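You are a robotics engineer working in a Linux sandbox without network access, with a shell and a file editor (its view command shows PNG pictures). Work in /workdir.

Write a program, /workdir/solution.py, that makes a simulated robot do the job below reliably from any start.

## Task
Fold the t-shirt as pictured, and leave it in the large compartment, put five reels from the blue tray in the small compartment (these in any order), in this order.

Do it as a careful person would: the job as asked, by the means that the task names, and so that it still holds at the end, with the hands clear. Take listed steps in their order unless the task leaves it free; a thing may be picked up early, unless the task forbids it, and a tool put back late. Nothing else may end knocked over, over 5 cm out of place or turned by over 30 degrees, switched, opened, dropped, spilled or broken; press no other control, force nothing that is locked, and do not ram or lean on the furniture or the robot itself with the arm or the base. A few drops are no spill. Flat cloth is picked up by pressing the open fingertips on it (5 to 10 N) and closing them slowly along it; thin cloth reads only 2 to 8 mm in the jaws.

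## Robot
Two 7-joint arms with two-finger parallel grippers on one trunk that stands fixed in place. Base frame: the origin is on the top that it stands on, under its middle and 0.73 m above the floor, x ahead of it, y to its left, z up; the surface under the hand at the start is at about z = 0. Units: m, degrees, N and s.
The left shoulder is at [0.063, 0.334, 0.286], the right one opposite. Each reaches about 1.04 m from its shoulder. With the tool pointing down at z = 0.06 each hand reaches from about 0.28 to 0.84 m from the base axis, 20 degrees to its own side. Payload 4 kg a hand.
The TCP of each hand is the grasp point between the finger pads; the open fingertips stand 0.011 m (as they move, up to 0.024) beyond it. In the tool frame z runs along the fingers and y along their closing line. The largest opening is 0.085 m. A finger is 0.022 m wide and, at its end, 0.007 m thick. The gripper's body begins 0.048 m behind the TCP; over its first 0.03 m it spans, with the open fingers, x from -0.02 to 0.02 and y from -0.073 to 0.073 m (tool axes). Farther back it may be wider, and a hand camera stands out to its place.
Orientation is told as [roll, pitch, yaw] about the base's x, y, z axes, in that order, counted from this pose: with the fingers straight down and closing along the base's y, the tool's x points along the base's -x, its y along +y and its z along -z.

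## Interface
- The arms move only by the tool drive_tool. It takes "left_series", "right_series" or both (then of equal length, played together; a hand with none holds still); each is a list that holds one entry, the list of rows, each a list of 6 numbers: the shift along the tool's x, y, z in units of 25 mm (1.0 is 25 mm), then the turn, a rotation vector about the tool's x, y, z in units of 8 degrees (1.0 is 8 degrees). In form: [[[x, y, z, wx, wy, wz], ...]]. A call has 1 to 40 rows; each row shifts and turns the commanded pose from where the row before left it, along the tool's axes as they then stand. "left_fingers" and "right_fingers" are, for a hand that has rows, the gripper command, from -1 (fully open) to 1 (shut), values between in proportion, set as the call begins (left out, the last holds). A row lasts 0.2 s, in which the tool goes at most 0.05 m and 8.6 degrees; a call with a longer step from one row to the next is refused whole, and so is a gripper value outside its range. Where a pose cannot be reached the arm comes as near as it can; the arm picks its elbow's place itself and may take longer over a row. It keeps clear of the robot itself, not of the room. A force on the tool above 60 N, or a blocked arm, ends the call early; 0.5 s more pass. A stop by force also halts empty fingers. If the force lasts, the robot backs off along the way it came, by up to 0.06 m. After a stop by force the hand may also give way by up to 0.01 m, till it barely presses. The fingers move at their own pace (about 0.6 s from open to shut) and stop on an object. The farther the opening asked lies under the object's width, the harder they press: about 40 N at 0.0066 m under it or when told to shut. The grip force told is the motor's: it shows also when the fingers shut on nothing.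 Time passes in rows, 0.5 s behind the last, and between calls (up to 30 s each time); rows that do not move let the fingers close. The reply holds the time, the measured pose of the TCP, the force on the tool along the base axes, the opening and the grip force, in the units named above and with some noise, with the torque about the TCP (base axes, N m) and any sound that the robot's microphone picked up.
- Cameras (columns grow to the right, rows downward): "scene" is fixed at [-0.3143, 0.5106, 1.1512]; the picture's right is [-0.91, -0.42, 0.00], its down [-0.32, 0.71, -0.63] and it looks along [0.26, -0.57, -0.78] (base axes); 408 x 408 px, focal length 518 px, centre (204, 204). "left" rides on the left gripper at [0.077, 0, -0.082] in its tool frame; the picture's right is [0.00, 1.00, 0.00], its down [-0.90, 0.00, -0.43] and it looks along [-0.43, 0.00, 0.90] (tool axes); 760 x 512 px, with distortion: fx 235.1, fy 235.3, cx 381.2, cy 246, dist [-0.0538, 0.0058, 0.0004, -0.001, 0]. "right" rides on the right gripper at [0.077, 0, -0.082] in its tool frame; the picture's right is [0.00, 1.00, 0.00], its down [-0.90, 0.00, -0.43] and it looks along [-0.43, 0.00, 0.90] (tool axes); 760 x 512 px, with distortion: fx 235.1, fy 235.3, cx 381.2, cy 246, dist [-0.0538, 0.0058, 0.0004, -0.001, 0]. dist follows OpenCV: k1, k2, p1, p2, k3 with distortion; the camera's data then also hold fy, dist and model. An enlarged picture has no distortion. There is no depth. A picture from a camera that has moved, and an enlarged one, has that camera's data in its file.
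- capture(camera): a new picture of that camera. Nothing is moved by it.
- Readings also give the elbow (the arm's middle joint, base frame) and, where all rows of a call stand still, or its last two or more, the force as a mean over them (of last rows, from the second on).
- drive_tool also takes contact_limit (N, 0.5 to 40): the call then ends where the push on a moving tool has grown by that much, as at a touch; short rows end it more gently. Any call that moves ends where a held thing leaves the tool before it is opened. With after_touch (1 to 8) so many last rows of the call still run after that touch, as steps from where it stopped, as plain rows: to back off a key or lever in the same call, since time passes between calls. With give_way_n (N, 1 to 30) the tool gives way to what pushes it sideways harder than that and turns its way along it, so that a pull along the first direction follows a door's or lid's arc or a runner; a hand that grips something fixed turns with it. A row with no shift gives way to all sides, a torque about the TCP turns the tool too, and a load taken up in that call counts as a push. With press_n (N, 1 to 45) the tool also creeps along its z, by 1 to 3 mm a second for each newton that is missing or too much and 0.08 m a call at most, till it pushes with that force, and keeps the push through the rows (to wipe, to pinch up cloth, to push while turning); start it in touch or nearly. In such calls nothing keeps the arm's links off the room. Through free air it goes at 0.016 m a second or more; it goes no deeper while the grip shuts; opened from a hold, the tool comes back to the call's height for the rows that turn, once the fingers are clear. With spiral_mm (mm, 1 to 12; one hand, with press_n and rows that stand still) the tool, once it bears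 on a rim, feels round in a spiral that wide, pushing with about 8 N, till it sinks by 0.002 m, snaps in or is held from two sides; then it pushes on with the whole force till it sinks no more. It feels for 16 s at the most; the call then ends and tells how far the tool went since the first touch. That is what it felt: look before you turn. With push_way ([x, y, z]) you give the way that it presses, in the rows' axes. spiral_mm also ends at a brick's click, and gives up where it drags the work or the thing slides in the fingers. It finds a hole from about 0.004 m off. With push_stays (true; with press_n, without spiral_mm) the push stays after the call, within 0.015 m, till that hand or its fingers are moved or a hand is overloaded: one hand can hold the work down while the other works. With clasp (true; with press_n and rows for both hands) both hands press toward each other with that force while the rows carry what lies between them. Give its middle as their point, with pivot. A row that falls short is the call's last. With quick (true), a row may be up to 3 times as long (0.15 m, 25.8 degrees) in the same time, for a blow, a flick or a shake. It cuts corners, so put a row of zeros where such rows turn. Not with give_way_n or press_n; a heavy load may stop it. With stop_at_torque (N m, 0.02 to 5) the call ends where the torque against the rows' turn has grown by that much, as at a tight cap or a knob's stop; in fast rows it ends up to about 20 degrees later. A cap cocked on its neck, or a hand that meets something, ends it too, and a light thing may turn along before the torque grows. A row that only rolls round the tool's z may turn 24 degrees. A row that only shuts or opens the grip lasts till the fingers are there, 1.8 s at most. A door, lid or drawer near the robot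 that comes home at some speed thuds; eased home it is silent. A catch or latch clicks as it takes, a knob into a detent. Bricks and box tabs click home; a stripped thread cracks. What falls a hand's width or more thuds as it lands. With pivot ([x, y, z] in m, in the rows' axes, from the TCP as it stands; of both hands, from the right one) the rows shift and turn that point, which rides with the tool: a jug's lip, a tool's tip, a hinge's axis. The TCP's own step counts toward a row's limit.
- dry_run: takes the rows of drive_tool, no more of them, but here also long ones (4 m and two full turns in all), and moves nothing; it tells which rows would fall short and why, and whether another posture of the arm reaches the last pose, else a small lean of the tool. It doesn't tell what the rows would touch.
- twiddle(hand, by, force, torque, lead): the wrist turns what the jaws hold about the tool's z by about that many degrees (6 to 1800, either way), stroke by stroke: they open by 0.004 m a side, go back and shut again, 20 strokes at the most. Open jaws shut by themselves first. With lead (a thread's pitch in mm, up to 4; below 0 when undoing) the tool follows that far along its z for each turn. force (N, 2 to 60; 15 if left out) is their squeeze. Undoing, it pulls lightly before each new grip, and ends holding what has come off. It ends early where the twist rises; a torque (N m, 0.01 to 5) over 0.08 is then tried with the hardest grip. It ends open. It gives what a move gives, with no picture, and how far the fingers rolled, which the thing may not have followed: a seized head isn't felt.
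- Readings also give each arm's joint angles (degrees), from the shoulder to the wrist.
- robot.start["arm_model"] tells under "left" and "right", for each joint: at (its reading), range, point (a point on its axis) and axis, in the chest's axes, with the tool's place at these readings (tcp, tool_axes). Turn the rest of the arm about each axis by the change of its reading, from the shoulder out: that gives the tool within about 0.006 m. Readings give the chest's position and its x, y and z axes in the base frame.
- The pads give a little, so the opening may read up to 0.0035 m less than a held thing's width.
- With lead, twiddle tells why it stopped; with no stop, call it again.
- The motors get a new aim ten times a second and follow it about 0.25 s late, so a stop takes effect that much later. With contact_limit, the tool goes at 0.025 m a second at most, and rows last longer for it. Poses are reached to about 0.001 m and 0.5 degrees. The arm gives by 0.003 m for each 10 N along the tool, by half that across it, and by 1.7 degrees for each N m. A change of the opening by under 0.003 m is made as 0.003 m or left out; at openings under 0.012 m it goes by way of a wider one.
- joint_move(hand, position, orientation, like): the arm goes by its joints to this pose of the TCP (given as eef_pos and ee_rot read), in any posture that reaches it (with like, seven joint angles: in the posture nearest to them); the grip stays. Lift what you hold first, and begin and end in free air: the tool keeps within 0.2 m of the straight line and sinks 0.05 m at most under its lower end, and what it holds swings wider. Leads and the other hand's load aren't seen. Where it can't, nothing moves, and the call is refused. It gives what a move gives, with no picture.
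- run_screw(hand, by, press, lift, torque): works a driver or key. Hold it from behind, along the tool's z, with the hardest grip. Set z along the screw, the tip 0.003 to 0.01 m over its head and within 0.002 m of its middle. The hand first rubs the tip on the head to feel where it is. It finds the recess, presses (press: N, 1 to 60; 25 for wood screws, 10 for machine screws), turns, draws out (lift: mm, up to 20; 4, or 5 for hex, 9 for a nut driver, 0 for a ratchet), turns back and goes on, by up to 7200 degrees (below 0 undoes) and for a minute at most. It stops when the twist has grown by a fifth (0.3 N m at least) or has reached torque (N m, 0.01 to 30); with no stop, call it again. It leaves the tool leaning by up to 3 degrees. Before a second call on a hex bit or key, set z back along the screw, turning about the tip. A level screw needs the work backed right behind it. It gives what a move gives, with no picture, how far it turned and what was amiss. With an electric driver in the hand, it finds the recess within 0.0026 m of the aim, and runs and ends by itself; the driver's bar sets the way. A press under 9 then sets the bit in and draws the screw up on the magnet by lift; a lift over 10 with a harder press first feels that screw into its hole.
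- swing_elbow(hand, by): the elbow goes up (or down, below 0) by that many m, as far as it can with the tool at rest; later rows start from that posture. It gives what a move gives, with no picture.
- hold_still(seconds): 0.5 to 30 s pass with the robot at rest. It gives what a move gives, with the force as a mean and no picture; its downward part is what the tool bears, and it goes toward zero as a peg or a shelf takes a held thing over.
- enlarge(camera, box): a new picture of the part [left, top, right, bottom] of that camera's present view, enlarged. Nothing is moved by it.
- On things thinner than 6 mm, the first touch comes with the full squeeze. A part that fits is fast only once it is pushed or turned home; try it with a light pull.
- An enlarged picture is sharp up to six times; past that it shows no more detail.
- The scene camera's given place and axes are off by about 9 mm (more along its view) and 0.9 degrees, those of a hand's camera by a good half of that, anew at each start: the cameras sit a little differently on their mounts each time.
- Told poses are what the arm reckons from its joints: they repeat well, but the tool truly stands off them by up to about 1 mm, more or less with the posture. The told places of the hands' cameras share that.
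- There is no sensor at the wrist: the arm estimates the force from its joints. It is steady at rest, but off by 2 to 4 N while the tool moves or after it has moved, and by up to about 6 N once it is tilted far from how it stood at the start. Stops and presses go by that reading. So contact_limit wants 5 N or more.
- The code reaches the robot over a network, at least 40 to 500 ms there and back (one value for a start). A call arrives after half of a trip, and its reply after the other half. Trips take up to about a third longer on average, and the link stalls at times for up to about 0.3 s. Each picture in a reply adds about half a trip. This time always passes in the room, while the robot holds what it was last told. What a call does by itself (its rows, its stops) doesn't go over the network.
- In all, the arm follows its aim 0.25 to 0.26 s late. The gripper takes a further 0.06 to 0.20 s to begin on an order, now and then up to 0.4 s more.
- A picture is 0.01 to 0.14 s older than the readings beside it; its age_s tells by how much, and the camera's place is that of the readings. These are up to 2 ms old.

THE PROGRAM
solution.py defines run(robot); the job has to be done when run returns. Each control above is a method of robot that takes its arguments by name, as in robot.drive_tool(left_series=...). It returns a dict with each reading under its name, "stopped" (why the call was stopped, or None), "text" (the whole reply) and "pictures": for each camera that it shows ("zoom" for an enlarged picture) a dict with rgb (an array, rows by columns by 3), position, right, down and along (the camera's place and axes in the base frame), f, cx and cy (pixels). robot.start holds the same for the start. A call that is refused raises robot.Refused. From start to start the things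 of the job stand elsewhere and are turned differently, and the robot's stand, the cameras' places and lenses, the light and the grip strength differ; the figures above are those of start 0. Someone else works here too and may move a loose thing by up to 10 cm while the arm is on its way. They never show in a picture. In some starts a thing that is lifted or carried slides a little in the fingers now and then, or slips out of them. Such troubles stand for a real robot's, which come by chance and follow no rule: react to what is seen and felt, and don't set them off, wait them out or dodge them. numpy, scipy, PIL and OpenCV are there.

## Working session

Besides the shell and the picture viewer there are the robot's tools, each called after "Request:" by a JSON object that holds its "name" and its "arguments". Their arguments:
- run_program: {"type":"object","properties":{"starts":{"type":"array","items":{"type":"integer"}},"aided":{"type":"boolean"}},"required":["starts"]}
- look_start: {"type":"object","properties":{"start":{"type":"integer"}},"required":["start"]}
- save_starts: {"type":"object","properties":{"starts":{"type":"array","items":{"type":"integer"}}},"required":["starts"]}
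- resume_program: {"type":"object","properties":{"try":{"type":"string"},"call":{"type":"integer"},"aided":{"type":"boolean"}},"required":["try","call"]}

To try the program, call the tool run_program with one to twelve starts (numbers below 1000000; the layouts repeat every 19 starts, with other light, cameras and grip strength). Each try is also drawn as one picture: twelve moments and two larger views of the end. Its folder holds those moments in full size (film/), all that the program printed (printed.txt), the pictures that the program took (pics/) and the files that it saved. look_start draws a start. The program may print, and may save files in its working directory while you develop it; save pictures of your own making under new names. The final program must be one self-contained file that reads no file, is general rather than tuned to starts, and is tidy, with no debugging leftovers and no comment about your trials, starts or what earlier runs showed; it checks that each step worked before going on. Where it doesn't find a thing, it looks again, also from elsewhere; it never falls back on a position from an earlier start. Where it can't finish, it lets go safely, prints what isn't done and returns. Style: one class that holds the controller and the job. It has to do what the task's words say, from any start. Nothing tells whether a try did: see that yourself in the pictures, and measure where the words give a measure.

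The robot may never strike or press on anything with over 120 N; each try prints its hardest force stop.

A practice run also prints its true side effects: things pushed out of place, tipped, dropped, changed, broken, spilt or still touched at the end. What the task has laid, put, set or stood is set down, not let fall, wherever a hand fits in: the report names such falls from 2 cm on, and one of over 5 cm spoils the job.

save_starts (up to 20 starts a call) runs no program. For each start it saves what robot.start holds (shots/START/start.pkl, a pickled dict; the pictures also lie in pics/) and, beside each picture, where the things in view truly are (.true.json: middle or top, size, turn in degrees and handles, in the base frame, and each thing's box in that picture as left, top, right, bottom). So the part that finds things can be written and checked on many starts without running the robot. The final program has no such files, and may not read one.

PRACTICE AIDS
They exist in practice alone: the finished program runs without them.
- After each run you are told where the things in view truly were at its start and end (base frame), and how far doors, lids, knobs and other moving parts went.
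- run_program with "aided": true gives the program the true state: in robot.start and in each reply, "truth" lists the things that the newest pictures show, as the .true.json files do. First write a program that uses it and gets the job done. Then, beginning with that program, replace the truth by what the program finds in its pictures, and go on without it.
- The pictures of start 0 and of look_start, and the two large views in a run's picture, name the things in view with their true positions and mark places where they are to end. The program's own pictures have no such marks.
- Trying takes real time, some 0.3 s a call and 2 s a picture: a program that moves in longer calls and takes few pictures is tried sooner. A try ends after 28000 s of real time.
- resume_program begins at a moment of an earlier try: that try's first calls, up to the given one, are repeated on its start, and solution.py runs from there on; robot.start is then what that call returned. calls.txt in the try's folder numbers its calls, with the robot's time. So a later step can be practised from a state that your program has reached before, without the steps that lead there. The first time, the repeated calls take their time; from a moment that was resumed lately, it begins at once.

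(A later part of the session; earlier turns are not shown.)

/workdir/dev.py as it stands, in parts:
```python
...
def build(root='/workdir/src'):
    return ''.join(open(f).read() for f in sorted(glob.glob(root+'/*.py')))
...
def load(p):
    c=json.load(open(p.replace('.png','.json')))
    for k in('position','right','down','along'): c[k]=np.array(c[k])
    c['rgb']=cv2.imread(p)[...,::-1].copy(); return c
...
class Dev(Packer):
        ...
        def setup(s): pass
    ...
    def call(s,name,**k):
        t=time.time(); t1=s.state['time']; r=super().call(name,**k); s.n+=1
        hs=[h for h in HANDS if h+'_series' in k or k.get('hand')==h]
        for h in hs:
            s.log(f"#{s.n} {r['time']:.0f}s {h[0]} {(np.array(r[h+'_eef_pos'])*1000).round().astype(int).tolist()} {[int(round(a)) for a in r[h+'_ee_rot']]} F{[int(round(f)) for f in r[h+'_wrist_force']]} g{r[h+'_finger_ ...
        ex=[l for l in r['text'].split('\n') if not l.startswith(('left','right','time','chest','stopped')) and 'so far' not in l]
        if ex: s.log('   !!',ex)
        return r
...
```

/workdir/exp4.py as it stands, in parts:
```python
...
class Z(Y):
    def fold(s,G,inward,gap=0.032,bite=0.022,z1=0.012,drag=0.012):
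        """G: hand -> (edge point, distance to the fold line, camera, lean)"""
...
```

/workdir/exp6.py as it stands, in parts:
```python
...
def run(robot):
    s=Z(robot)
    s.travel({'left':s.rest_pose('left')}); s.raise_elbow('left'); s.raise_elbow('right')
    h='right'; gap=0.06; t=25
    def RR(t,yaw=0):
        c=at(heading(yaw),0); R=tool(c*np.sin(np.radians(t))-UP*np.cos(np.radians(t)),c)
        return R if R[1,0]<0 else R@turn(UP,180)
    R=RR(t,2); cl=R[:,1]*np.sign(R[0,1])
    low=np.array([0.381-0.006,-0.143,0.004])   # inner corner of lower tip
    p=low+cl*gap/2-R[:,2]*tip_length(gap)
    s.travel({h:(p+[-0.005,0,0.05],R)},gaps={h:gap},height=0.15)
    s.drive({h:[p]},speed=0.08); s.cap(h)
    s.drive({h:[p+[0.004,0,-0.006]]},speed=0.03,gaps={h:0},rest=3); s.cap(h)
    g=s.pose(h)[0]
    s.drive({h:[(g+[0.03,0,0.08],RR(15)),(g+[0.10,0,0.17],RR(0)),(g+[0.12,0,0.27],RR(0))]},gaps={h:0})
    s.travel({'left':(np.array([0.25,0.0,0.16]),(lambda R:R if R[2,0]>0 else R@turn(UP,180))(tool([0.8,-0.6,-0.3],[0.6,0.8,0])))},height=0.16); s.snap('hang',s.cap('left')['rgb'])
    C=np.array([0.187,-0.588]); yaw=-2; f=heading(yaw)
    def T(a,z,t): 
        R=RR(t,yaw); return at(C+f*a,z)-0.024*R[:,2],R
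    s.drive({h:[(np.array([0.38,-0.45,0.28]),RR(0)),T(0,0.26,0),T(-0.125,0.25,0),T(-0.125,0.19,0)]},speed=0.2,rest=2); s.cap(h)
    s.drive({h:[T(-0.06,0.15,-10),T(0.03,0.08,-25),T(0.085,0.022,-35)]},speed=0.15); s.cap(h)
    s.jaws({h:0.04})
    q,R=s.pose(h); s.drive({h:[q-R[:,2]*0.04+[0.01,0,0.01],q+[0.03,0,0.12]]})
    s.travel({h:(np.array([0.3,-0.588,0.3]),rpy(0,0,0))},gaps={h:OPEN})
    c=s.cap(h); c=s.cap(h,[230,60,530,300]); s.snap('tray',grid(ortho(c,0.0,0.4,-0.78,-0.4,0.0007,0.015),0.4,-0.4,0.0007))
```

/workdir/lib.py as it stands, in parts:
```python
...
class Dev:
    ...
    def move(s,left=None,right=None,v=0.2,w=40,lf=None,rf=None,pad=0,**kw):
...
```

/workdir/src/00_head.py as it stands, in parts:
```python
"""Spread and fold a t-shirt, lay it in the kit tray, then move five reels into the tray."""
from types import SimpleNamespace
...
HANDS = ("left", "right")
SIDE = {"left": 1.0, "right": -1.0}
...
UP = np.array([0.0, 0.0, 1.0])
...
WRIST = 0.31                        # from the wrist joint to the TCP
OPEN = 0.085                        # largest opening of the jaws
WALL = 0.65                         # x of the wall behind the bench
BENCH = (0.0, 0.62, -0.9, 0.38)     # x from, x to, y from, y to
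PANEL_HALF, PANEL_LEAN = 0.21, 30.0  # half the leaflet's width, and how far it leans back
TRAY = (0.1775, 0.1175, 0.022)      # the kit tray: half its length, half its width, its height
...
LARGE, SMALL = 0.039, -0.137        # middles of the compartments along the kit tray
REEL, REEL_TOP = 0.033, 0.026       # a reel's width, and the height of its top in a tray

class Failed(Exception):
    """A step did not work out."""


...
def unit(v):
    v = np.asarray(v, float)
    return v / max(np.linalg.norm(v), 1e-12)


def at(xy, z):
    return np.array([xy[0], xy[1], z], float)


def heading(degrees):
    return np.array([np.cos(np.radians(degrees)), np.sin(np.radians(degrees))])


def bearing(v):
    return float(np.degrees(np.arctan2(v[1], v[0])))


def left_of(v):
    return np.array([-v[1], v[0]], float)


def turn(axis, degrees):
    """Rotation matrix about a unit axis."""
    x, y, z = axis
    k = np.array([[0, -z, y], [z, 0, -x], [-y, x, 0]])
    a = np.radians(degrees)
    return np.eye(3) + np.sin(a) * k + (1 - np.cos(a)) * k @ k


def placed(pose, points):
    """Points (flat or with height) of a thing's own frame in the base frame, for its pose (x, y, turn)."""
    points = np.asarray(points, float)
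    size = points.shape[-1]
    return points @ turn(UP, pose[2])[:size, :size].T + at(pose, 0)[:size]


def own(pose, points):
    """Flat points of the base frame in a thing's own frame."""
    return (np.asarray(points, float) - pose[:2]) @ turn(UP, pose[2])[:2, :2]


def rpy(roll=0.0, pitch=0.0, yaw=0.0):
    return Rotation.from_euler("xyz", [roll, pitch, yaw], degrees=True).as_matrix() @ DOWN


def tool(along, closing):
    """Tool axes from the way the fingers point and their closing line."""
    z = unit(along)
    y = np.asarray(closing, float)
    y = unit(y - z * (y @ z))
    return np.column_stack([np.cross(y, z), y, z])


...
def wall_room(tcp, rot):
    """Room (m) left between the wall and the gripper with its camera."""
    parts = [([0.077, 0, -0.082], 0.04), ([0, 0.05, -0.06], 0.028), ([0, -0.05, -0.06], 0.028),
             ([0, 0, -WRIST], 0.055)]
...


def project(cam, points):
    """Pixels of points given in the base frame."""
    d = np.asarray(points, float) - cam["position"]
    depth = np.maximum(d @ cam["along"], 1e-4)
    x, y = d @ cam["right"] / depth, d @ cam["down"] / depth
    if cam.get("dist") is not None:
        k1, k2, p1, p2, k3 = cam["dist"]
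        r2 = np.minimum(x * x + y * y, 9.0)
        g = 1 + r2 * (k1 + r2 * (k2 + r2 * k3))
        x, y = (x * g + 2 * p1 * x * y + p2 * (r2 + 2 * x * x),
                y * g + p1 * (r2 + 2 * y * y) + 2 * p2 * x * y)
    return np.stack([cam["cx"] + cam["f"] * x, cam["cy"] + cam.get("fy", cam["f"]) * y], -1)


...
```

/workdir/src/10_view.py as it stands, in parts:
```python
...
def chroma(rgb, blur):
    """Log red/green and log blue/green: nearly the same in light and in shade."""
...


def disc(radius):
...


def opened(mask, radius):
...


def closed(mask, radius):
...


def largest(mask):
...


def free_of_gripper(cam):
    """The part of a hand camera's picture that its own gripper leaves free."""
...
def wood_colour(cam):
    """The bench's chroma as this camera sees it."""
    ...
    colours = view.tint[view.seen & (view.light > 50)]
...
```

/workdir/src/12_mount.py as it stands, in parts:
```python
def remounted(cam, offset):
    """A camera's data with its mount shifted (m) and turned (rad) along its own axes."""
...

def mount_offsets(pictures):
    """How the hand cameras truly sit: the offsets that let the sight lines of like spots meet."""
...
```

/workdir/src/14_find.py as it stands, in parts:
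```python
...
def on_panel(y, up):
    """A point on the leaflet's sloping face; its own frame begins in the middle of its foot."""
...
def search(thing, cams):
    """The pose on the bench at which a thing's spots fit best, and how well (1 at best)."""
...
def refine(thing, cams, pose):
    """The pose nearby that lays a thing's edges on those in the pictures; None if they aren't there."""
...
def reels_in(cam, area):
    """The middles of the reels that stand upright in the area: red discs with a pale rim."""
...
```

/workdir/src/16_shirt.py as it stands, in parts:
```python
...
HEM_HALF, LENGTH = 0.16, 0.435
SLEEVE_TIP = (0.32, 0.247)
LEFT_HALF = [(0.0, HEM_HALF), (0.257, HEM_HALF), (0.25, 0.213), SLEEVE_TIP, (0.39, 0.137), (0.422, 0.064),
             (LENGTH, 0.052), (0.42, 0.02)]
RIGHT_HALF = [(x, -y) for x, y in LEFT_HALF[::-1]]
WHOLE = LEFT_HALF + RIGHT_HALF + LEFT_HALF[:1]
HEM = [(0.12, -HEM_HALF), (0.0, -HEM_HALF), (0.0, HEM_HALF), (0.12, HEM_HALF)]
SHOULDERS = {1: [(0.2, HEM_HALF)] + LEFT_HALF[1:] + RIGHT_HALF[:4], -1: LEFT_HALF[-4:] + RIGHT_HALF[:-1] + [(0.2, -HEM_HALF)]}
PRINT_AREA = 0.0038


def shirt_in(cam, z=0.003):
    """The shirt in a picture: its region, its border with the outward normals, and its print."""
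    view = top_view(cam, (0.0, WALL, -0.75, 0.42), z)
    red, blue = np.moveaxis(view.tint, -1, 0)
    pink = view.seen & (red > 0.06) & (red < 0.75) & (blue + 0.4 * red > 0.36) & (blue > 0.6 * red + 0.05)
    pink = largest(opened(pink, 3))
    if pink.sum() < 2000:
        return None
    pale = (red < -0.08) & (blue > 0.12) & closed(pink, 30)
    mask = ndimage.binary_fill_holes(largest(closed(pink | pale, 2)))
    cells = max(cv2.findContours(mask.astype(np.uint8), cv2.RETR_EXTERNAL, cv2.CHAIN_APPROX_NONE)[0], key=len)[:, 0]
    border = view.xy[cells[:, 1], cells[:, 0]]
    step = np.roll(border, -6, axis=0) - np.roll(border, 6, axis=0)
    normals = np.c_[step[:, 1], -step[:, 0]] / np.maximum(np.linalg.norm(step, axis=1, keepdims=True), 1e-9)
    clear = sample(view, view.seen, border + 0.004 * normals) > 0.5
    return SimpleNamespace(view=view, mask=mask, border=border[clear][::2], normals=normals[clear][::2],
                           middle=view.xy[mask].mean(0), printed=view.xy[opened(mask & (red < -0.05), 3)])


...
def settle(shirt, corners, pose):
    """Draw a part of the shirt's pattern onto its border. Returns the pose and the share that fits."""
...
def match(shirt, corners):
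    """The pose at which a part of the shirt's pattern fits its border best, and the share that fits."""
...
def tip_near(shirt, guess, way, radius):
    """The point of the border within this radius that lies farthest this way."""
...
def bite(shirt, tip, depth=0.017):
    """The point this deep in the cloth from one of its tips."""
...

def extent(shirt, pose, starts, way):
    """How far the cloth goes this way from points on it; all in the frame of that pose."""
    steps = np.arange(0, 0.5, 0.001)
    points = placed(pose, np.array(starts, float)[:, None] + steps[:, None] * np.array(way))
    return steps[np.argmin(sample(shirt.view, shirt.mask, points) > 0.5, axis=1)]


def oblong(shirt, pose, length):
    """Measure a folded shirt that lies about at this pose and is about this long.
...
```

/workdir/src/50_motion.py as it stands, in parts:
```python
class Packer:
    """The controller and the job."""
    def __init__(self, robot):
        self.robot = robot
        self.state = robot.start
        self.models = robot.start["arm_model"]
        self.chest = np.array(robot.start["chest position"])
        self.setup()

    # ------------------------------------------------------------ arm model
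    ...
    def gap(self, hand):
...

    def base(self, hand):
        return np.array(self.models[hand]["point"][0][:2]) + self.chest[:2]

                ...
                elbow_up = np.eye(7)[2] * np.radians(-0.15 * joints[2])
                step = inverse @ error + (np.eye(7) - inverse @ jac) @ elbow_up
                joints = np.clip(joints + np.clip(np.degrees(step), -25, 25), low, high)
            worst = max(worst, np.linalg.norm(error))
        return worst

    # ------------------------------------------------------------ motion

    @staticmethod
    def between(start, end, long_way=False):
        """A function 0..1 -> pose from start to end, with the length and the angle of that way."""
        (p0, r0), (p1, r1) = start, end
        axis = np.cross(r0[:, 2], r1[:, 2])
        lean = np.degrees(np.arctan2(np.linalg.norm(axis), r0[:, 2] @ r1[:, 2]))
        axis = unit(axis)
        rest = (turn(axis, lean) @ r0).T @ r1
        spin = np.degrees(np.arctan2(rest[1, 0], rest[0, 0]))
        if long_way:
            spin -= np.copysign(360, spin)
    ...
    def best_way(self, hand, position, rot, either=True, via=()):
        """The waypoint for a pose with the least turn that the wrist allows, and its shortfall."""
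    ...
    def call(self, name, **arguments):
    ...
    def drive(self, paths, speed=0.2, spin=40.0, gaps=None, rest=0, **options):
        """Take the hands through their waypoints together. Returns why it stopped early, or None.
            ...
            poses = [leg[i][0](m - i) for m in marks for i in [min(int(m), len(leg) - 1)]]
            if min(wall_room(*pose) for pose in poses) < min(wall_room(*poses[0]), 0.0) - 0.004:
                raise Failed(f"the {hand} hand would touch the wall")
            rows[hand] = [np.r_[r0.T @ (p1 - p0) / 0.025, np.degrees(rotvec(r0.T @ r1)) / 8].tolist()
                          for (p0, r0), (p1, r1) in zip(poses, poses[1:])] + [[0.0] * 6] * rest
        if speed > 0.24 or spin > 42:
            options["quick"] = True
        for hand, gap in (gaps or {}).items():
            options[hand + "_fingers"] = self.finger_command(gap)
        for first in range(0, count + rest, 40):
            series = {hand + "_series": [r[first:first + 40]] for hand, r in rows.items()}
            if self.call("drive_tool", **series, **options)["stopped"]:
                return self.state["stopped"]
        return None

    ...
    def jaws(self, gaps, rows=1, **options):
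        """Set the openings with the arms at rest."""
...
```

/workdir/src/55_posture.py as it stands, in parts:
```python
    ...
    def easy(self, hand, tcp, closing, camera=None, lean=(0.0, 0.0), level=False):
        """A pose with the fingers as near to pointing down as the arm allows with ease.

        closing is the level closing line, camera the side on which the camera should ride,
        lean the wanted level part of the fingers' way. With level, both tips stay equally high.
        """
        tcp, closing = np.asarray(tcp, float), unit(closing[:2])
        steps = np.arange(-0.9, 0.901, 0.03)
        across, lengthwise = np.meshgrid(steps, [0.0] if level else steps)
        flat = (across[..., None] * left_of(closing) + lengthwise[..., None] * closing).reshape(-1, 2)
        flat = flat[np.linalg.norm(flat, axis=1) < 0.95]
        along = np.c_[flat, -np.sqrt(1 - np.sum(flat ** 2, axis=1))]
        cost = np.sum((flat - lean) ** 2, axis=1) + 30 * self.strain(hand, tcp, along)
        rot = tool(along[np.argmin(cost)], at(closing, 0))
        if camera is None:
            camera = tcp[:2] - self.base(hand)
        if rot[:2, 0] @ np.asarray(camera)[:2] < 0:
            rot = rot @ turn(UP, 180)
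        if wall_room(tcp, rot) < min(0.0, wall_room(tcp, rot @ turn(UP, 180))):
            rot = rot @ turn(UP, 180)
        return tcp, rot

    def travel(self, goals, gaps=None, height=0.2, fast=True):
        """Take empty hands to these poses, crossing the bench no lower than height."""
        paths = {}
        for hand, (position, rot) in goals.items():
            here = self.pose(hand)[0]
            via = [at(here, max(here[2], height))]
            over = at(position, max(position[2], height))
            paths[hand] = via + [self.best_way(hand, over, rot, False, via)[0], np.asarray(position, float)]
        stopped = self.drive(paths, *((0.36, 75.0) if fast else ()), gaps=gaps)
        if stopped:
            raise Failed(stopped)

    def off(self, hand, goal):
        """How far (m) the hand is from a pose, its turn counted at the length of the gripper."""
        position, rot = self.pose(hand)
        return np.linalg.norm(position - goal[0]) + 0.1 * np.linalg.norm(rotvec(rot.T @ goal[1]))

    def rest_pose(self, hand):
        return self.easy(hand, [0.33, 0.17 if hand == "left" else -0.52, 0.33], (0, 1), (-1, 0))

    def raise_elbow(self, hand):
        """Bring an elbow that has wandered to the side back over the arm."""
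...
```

View /workdir/w/m.png

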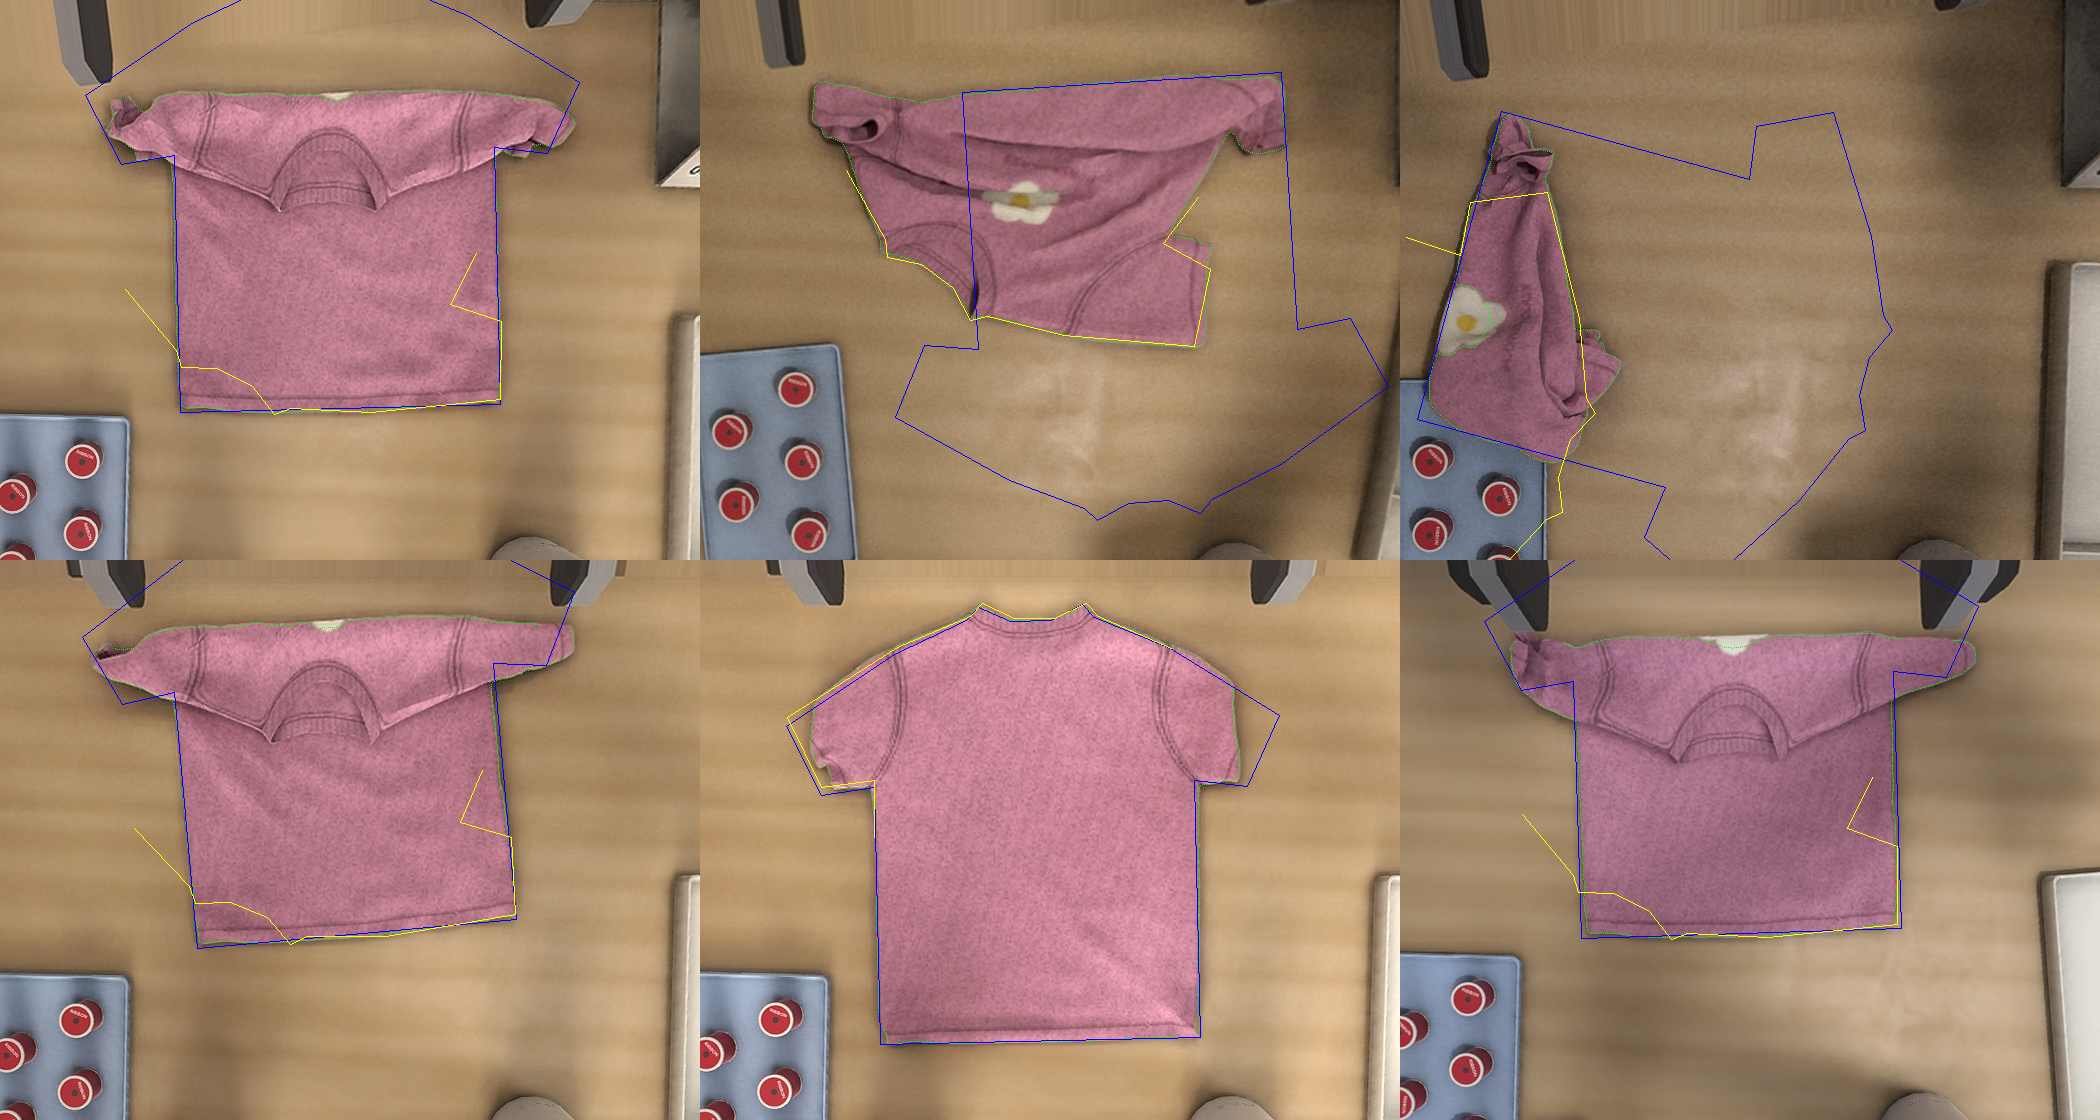

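```bash
cd /workdir; python3 - <<'EOF'
p='/workdir/src/16_shirt.py'; s=open(p).read()
s=s.replace('''    pale = (red < -0.08) & (blue > 0.12) & closed(pink, 30)
    mask = ndimage.binary_fill_holes(largest(closed(pink | pale, 2)))
''','''    pale = (red < -0.06) & (red > -0.28) & (blue > 0.12) & (view.light > 1.1 * np.median(view.light[pink]))
    mask = ndimage.binary_fill_holes(largest(closed(pink | pale & closed(pink, 30), 2)))
''').replace("printed=view.xy[opened(mask & (red < -0.05), 3)])","pale=opened(pale, 2))")
s=s.replace('PRINT_AREA = 0.0038\n','''PRINT_AREA = 0.003                  # of the pale print on its front
PACKET = (0.22, 0.18)               # its length and width when folded
''')
s=s.replace('''SHOULDERS = {1: [(0.2, HEM_HALF)] + LEFT_HALF[1:] + RIGHT_HALF[:4], -1: LEFT_HALF[-4:] + RIGHT_HALF[:-1] + [(0.2, -HEM_HALF)]}''','''SHOULDERS = {1: [(0.2, HEM_HALF)] + LEFT_HALF[1:] + RIGHT_HALF[:4],
             -1: LEFT_HALF[-4:] + RIGHT_HALF[:-1] + [(0.2, -HEM_HALF)]}''')
s=s.replace('''def extent(''','''def print_share(shirt, pose, start, end):
    """How much of the print shows on the shirt's middle line, from start to end."""
    x, y = own(pose, shirt.view.xy[shirt.pale]).T
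    return np.sum((x > start) & (x < end) & (np.abs(y) < 0.06)) * shirt.view.res ** 2 / PRINT_AREA


def extent(''')
open(p,'w').write(s)
p='/workdir/src/00_head.py'; s=open(p).read()
s=s.replace('''BENCH = (0.0, 0.62, -0.9, 0.38)     # x from, x to, y from, y to
''','''TIPS = 0.0243                       # from the TCP to the closed fingertips
MIDDLE = -0.15                      # y of the strip of bench on which both hands work
''')
s=s.replace('''def project(''','''def flip_if(rot, wrong):
    """The same grip with the camera on the other side, if it is on the wrong one."""
    return rot @ turn(UP, 180) if wrong else rot


def with_tips_at(xy, z, rot):
    """The pose that has the closed fingertips at this place."""
    return at(xy, z) - TIPS * rot[:, 2], rot


def raised(pose, by):
    return pose[0] + by * UP, pose[1]


def together(steps):
    """The paths of the hands from a list of steps, each of which has a pose for every hand."""
    return {hand: [step[hand] for step in steps] for hand in steps[0]}


def project(''')
open(p,'w').write(s)
p='/workdir/src/50_motion.py'; s=open(p).read()
s=s.replace('''        self.setup()
''','''        self.shut = dict.fromkeys(HANDS, False)
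        self.mounts, self.wood = {}, {}
        self.place, self.home = {}, {}      # where the leaflet and the kit tray are, and belong
        self.reels = []
''')
s=s.replace('''    def base(self''','''    def tips(self, hand):
        position, rot = self.pose(hand)
        return position + TIPS * rot[:, 2]

    def holds(self, hand):
        return self.shut[hand] and self.gap(hand) > 0.001

    def base(self''')
s=s.replace('''options[hand + "_fingers"] = self.finger_command(gap)''','''options[hand + "_fingers"] = self.finger_command(hand, gap)''')
s=s.replace('''    @staticmethod
    def finger_command(gap):
''','''    def move(self, paths, *pace, **options):
        """The same, for a way on which nothing should stop the hands."""
        stopped = self.drive(paths, *pace, **options)
        if stopped:
            raise Failed(stopped)
        for hand, waypoints in paths.items():
            goal = waypoints[-1][0] if isinstance(waypoints[-1], tuple) else waypoints[-1]
            if np.linalg.norm(self.pose(hand)[0] - goal) > 0.02:
                raise Failed(f"the {hand} hand fell short of its goal")

    def finger_command(self, hand, gap):
        self.shut[hand] = gap < min(self.gap(hand) - 0.002, 0.03) and self.closing_on(gap)
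''')
s=s.replace('''        self.shut[hand] = gap < min(self.gap(hand) - 0.002, 0.03) and self.closing_on(gap)
''','''        self.shut[hand] = gap == 0
''')
open(p,'w').write(s)
p='/workdir/src/55_posture.py'; s=open(p).read()
s=s.replace('''        if rot[:2, 0] @ np.asarray(camera)[:2] < 0:
            rot = rot @ turn(UP, 180)
        if wall_room(tcp, rot) < min(0.0, wall_room(tcp, rot @ turn(UP, 180))):
            rot = rot @ turn(UP, 180)
        return tcp, rot
''','''        rot = flip_if(rot, rot[:2, 0] @ np.asarray(camera)[:2] < 0)
        return tcp, rot

    def fingers_at(self, hand, xy, z, camera, lean=(0.0, 0.0), level=False):
        """An easy pose with the closed fingertips at this place and the camera on this side."""
        camera = np.asarray(camera, float)
        return with_tips_at(xy, z, self.easy(hand, at(xy, z + TIPS), left_of(camera), camera, lean, level)[1])
''')
s=s.replace('''        stopped = self.drive(paths, *((0.36, 75.0) if fast else ()), gaps=gaps)
        if stopped:
            raise Failed(stopped)
''','''        self.move(paths, 0.36, 75.0, gaps=gaps)
''').replace('height=0.2, fast=True','height=0.2')
s=s[:s.index('    def off(')]+s[s.index('    def rest_pose'):]
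s+='''    def rest(self, *hands):
        """Take empty hands to their own sides, high over the bench."""
        hands = hands or HANDS
        away = [hand for hand in hands if np.linalg.norm(self.pose(hand)[0] - self.rest_pose(hand)[0]) > 0.01]
        if away:
            self.travel({hand: self.rest_pose(hand) for hand in away}, dict.fromkeys(away, OPEN), 0.15, lifted=True)
        for hand in hands:
            self.raise_elbow(hand)

'''
s=s.replace("dict.fromkeys(away, OPEN), 0.15, lifted=True)","height=0.15)")
open(p,'w').write(s)
EOF
cat > src/60_look.py <<'EOF'
    # ------------------------------------------------------------ looking

    def raw_picture(self, hand, box=None):
        reply = self.call("enlarge", camera=hand, box=box) if box else self.call("capture", camera=hand)
        return self.prepared(reply["pictures"]["zoom" if box else hand])

    @staticmethod
    def prepared(picture):
        cam = dict(picture, **{key: np.array(picture[key], float) for key in ("position", "right", "down", "along")})
        cam["free"] = free_of_gripper(cam)
        return cam

    def corrected(self, hand, cam):
        return dict(remounted(cam, self.mounts[hand]), wood=self.wood[hand],
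                    tint=chroma(cam["rgb"], 0.7) - self.wood[hand])

    def picture(self, hand, box=None):
        return self.corrected(hand, self.raw_picture(hand, box))

    def survey(self):
        """Look around with both hands: learn how the cameras sit, and find the rigid things."""
        self.travel({hand: self.rest_pose(hand) for hand in HANDS}, dict.fromkeys(HANDS, OPEN), 0.35)
        pictures = [(hand, self.raw_picture(hand)) for hand in HANDS]
        for x, out, z, side, lean in ((0.30, 0.02, 0.27, 125, (0.35, -0.25)), (0.36, -0.02, 0.36, 70, (-0.2, -0.3)),
                                      (0.28, 0.04, 0.25, 15, (0.1, 0.1)), (0.33, 0.0, 0.33, -40, (0.2, -0.35)),
                                      (0.30, 0.0, 0.33, 0, (0.3, 0.0))):
            paths = {}
            for hand, s in SIDE.items():
                camera = heading(-s * side)
                goal = self.easy(hand, [x, -0.2 + s * (0.3 + out), z], left_of(camera), camera, (lean[0], s * lean[1]))
                paths[hand] = [self.best_way(hand, *goal, False)[0]]
            self.move(paths, 0.3, 70)
            pictures += [(hand, self.raw_picture(hand)) for hand in HANDS]
        self.mounts = mount_offsets(pictures)
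        for hand in HANDS:
            self.wood[hand] = np.median([wood_colour(cam) for h, cam in pictures if h == hand], axis=0)
        cams = [self.corrected(hand, cam) for hand, cam in pictures]
        self.reels = reels_in(cams[2], (0.0, 0.5, -0.05, 0.38))
        for thing, y in ((LEAFLET, -0.25), (KIT_TRAY, -0.55)):
            if not self.spot(thing, cams[-2:]):
                self.look_for(thing, y)

    def spot(self, thing, cams):
        """Search these pictures for a rigid thing, and note its place."""
        pose, score = search(thing, cams)
        pose = refine(thing, cams, pose) if score > 0.6 else None
        if pose is not None:
            self.place[thing.name] = pose
        return pose is not None

    def look_for(self, thing, y):
        """Find a rigid thing that was last about at this y, looking from one place after another."""
        self.rest()
        for shift, z in ((0.0, 0.33), (0.15, 0.38), (-0.15, 0.38), (0.3, 0.35), (-0.3, 0.35)):
            there = float(np.clip(y + shift, -0.75, 0.15))
            hand = "left" if there > -0.2 else "right"
            self.travel({hand: self.easy(hand, [0.3, there, z], (0, 1), (1, 0), (0.3, 0))}, {hand: OPEN}, 0.33)
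            found = self.spot(thing, [self.picture(hand)])
            self.rest(hand)
            if found:
                return
        raise Failed(f"the {thing.name} was not found")

    def confirm(self, thing, hand):
        """Whether the hand's camera, where it is, sees the thing about at its noted place."""
        pose = refine(thing, [self.picture(hand)], self.place[thing.name])
        if pose is not None:
            self.place[thing.name] = pose
        return pose is not None

    def overview(self, hand="left", y=MIDDLE):
        """A picture of the middle of the bench from straight above."""
        self.travel({hand: (np.array([0.38, y, 0.40]), rpy(0, 5, 0))}, {hand: OPEN})
        return self.picture(hand, [140, 0, 620, 300])

    def see_shirt(self, z=0.003):
        """Clear the view and look at the shirt, whose edges are about at height z."""
        self.rest()
        for hand, y in (("left", MIDDLE), ("left", 0.05), ("right", -0.55)):
            shirt = shirt_in(self.overview(hand, y), z)
            if shirt:
                return shirt
            self.rest(hand)
        raise Failed("the shirt was not found")

EOF
cat > src/65_rigid.py <<'EOF'
    # ------------------------------------------------------------ sliding the leaflet and the kit tray

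    def approach(self, thing, hand, standing, gap, height):
        """Take the hand to where standing(pose) says, and make sure that the thing is still there."""
        for _ in range(4):
            before = self.place[thing.name]
            self.travel({hand: standing(before)}, {hand: gap}, height)
            if not self.confirm(thing, hand):
                self.look_for(thing, before[1])
            elif np.linalg.norm(self.place[thing.name][:2] - before[:2]) < 0.03:
                return self.place[thing.name]
        raise Failed(f"the {thing.name} is not where it was seen")

    @staticmethod
    def leaflet_grip(pose):
        """The grip on the leaflet's left edge, turned so little that the wrist keeps off the wall."""
        edge = placed(pose, on_panel(PANEL_HALF - 0.005, 0.095))
        frame = (0, 0, max(pose[2], -4.0))
        slope, right = placed(frame, on_panel(0, 1)), placed(frame, (0, -1, 0))
        rot = tool(right - 0.25 * slope, np.cross(right, slope))
        return edge, flip_if(rot, rot[2, 0] < 0)

    def slide_leaflet(self, hand, goal):
        """Slide the leaflet to a pose by its left edge. Returns where it stood."""
        def standing(pose):
            position, rot = self.leaflet_grip(pose)
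            return position - 0.12 * rot[:, 2] + [-0.04, 0.0, 0.02], rot
        goal = np.r_[goal[:2], max(goal[2], -4.0)]
        origin = None
        for _ in range(4):
            pose = self.approach(LEAFLET, hand, standing, 0.05, 0.3)
            origin = pose if origin is None else origin
            if np.linalg.norm(pose[:2] - goal[:2]) < 0.015 and abs(pose[2] - goal[2]) < 15:
                break
            position, rot = self.leaflet_grip(pose)
            self.move({hand: [(position - 0.05 * rot[:, 2], rot)]})
            self.drive({hand: [position]}, 0.05)
            self.jaws({hand: 0})
            if self.holds(hand):
                near, far = sorted((pose, goal), key=lambda p: -p[1])
                square = np.array([far[0], near[1] - 0.03, 0.0])
                way = [square, goal] if near[1] - far[1] > 0.05 else [goal]
                self.drive({hand: [self.leaflet_grip(p) for p in way]}, 0.12, 15)
                position, rot = self.pose(hand)
                angle = bearing(np.cross(UP, rot[:, 1]) * np.sign(np.cross(UP, rot[:, 1])[1])) - 90
                self.place["leaflet"] = np.r_[(position - self.leaflet_grip(np.r_[0, 0, angle])[0])[:2], angle]
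            self.jaws({hand: 0.05})
            self.move({hand: [position - 0.06 * rot[:, 2], standing(self.place["leaflet"])]})
            if self.confirm(LEAFLET, hand) and np.linalg.norm(self.place["leaflet"][:2] - goal[:2]) < 0.015:
                break
        else:
            raise Failed("the leaflet did not follow the hand")
        self.move({hand: [self.pose(hand)[0] + [-0.04, 0.0, 0.12]]})
        self.rest(hand)
        return origin

    def park_leaflet(self):
        """Slide the leaflet along the wall to the right, out of the way."""
        self.rest()
        self.home["leaflet"] = self.place["leaflet"]
        if self.place["leaflet"][1] > HAND_OVER[1]:
            self.home["leaflet"] = self.slide_leaflet("left", HAND_OVER)
        self.slide_leaflet("right", PARKED)

    def return_leaflet(self):
        self.rest()
        home = self.home["leaflet"]
        if self.place["leaflet"][1] < HAND_OVER[1] - 0.02:
            self.slide_leaflet("right", HAND_OVER if home[1] > HAND_OVER[1] else home)
        if home[1] > HAND_OVER[1]:
            self.slide_leaflet("left", home)

    def tray_grip(self, pose):
        """The right hand's grip on the kit tray's right wall."""
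        ahead = heading(pose[2])
        return self.fingers_at("right", placed(pose, (LARGE, 0.002 - TRAY[1])), 0.01, ahead, level=True)

    def slide_tray(self, goal):
        """Slide the kit tray to a pose, passing in front of the right arm's foot."""
        def standing(pose):
            return raised(self.tray_grip(pose), 0.16)
        for attempt in range(4):
            pose = self.approach(KIT_TRAY, "right", standing, 0.06, 0.2)
            self.home.setdefault("kit tray", pose)
            if np.linalg.norm(pose[:2] - goal[:2]) < 0.008 and abs(pose[2] - goal[2]) < 3:
                return
            grip = self.tray_grip(pose)
            self.move({"right": [raised(grip, 0.025)]}, gaps={"right": 0.018})
            if not self.drive({"right": [grip]}, contact_limit=10):
                self.jaws({"right": 0})
            if self.holds("right"):
                way = [goal]
                if (pose[1] < -0.5) != (goal[1] < -0.5):
                    way.insert(0, np.array([0.305, -0.53, 0.0]))
                if not self.drive({"right": [self.tray_grip(p) for p in way]}, 0.1, 15):
                    self.place["kit tray"] = goal
            self.jaws({"right": 0.018})
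            self.move({"right": [raised(self.pose("right"), 0.05)]})
        raise Failed("the kit tray did not follow the hand")

EOF
cat > src/70_spread.py <<'EOF'
    # ------------------------------------------------------------ taking hold of cloth

    def pinch(self, grips, gap=0.032, height=0.1):
        """Press the open fingertips on the cloth and close them; the grips have the tips on the bench."""
        self.travel({hand: raised(grip, 0.03) for hand, grip in grips.items()}, dict.fromkeys(grips, gap), height)
        lows = {hand: raised(grip, 0.0005 + 0.008 * abs(grip[1][2, 0]) + 0.4 * gap * abs(grip[1][2, 1]))
                for hand, grip in grips.items()}
        for _ in grips:
            if not self.drive({hand: [low] for hand, low in lows.items()}, 0.05, contact_limit=20):
                break
            for hand in grips:
                push = self.state[hand + "_wrist_force"][2]
                if push > 15:
                    lows[hand] = raised(self.pose(hand), 0.0002 * (push - 10))
        else:
            self.drive({hand: [low] for hand, low in lows.items()}, 0.02)
        self.jaws(dict.fromkeys(grips, 0))
        self.check_hold(grips)

    def check_hold(self, hands):
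        for hand in hands:
            if not self.holds(hand):
                raise Failed(f"the {hand} hand has no hold of the cloth")

    def carry(self, steps, speed=0.2, spin=40.0, **options):
        """Take cloth through these steps."""
        self.move(together(steps), speed, spin, **options)
        self.check_hold(steps[0])

    def release(self, hands, stroke=(0.0, 0.0), gap=0.02):
        """Let cloth go, stroking its edge down along the way."""
        self.jaws(dict.fromkeys(hands, gap))
        self.move({hand: [self.pose(hand)[0] + at(stroke, 0.004), self.pose(hand)[0] + at(1.2 * np.array(stroke), 0.06)]
                   for hand in hands}, 0.12)

    def facing(self, centre, z, half, angle=0.0, lean=0.0):
        """Both hands at the ends of a level line, their cameras facing each other."""
        across = heading(90 + angle)
        return {hand: self.fingers_at(hand, np.array(centre) + s * half * across, z, -s * across, (lean, 0.0))
                for hand, s in SIDE.items()}

    def straight_up(self, hands, z):
        return {hand: self.fingers_at(hand, self.tips(hand)[:2], z, self.pose(hand)[1][:2, 0]) for hand in hands}

    # ------------------------------------------------------------ spreading the shirt

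    def draw_out(self, hand):
        """Let the shirt hang from one hand, and lay it out along the wall as a rope."""
        s = SIDE[hand]
        start = -0.22 if hand == "left" else 0.04

        def step(x, along, z):
            return {hand: self.fingers_at(hand, (x, start + s * along), z, (0, -s))}
        self.carry([self.straight_up([hand], max(0.3, self.tips(hand)[2])), step(0.47, 0.0, 0.54)], 0.28, 50, rest=2)
        self.carry([step(0.5, 0.35, 0.16), step(0.5, 0.55, 0.02)], 0.28, 50)

    def put_down_cloth(self):
        """After a miss or a slip: lay down what the hands still hold, clear of the trays."""
        holding = [hand for hand in HANDS if self.holds(hand)]
        empty = [hand for hand in HANDS if hand not in holding]
        if empty:
            self.move({hand: [raised(self.pose(hand), 0.05)] for hand in empty}, gaps=dict.fromkeys(empty, 0.03))
        if max((self.tips(hand)[2] for hand in holding), default=0.0) > 0.06:
            if empty:
                self.rest(*empty)
                self.draw_out(holding[0])
            else:
                half = np.linalg.norm(self.tips("left") - self.tips("right")) / 2
                self.carry([self.facing((0.45, MIDDLE), z, max(half, 0.13)) for z in (0.3, 0.05)])
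        if holding:
            self.release(holding, gap=0.04)

    def first_hold(self, shirt):
        """Take the crumpled shirt at a place that stands out from it. Returns the hand."""
        inner = ndimage.binary_erosion(shirt.mask, disc(14))
        points = shirt.view.xy[::8, ::8][inner[::8, ::8]]
        worth = np.linalg.norm(points - shirt.middle, axis=1) - 0.4 * np.linalg.norm(points - (0.33, MIDDLE), axis=1)
        tray = np.abs(own(self.place["kit tray"], points)) - TRAY[:2]
        worth -= np.abs(tray.max(1)) < 0.035
        for reel in self.reels:
            worth -= np.linalg.norm(points - reel, axis=1) < 0.07
        worth -= (points[:, 0] > 0.565) | (points[:, 0] < 0.15)
        point = points[np.argmax(worth + 0.02 * np.random.rand(len(points)))]
        point[0] = min(point[0], 0.565)
        hand = "left" if point[1] > -0.27 else "right"
        if hand == "right":
            self.rest()
        self.pinch({hand: self.fingers_at(hand, point, 0.0, (0, -SIDE[hand]), level=True)}, 0.04, 0.18)
        return hand

    def tip_grip(self, hand, shirt, tip):
        point = bite(shirt, tip)
        return self.fingers_at(hand, (min(point[0], 0.568), point[1]), 0.0, (0, -SIDE[hand]), level=True)

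    def shake_out(self, shirt):
        """Hang the shirt from one lowest point after another, till the hands hold two far corners."""
        hand = self.first_hold(shirt)
        for turns in range(5):
            other = HANDS[1 - HANDS.index(hand)]
            self.draw_out(hand)
            rope = shirt_in(self.overview(other))
            if rope is None:
                raise Failed("the shirt is out of sight")
            distances = np.linalg.norm(rope.border - self.tips(hand)[:2], axis=1)
            self.pinch({other: self.tip_grip(other, rope, rope.border[np.argmax(distances)])}, 0.036)
            if distances.max() > 0.44 or turns == 4:
                break
            self.release([hand], gap=0.04)
            self.rest(hand)
            hand = other
        self.lay_between()

    def lay_between(self):
        """Lift the shirt between both hands, and lay what hangs from them toward the robot."""
        half = min(np.linalg.norm(self.tips("left") - self.tips("right")) + 0.01, 0.46) / 2
        way = [self.facing((x, MIDDLE - 0.01), z, half) for x, z in
               ((0.38, 0.4), (0.24, 0.345), (0.27, 0.24), (0.48, 0.06), (0.56, 0.016))]
        self.carry([self.straight_up(HANDS, 0.2)] + way, 0.23)
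        self.release(HANDS, gap=0.04)

    def take_sleeves(self, shirt, pose, side):
        """Take both sleeves' tips, one of which lies free on this side of the shirt."""
        free, other = (placed(pose, (SLEEVE_TIP[0], s * SLEEVE_TIP[1])) for s in (side, -side))
        way = unit(free - placed(pose, (0.27, 0.0)))
        free = tip_near(shirt, free, way, 0.05)
        tips = sorted([free, tip_near(shirt, other, unit(other - free), 0.1)], key=lambda tip: -tip[1])
        self.rest()
        self.pinch({hand: self.tip_grip(hand, shirt, tip) for hand, tip in zip(HANDS, tips)}, 0.036)

    def take_hem(self, shirt, pose, radius=0.03, swapped=False):
        """Take the hem's corners, each with the hand of its side or with the other."""
        grips = {}
        for hand, s in SIDE.items():
            s = -s if swapped else s
            along, inward = heading(pose[2]), -s * heading(pose[2] + 90)
            corner = tip_near(shirt, placed(pose, (0.0, s * HEM_HALF)), -along - inward, radius)
            grips[hand] = self.fingers_at(hand, corner + 0.01 * along + 0.015 * inward, 0.0, inward, level=True)
        self.pinch(grips)

    def lay_by_hem(self, shirt, pose):
        """Hang the shirt from its hem, and lay it face down with the collar toward the wall."""
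        shown = print_share(shirt, pose, 0.2, 0.35)
        face_up = shown > 0.45 or (shown < 0.01 and extent(shirt, pose, [(0.1, 0.0)], (1, 0))[0] < 0.26)
        self.take_hem(shirt, pose)
        for _ in range(4):
            span = self.tips("left") - self.tips("right")
            half, angle = min(np.linalg.norm(span), 0.292) / 2, bearing(span) - 90
            angle = (angle + 180) % 360 - 180
            way = [self.straight_up(HANDS, max(0.13, self.tips("left")[2]))]
            way += [self.facing((0.41, MIDDLE + 0.0005 * a), 0.465, half, a)
                    for a in np.linspace(angle if abs(angle) > 30 else 0.0, 0.0, 1 + int(abs(angle) / 40))]
            if face_up:
                self.swap_hem(way, half)
                face_up = False
                continue
            way += [self.facing((x, MIDDLE), z, half, lean=lean) for x, z, lean in
                    ((0.595, 0.44, 0.45), (0.595, 0.4, 0.45), (0.525, 0.33, 0.3), (0.37, 0.18, 0.0))]
            self.carry(way, 0.22)
            seen = shirt_in(self.picture("left"))
            face_up = bool(seen) and np.sum(seen.pale & seen.mask) * seen.view.res ** 2 > 0.3 * PRINT_AREA
            if not face_up:
                break
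        self.carry([self.facing((x, MIDDLE), z, half) for x, z in ((0.26, 0.08), (0.185, 0.018))])
        self.release(HANDS, gap=0.04)

    def swap_hem(self, way, half):
        """Give the hanging shirt a quarter turn, lay it down, and take each corner with the other hand."""
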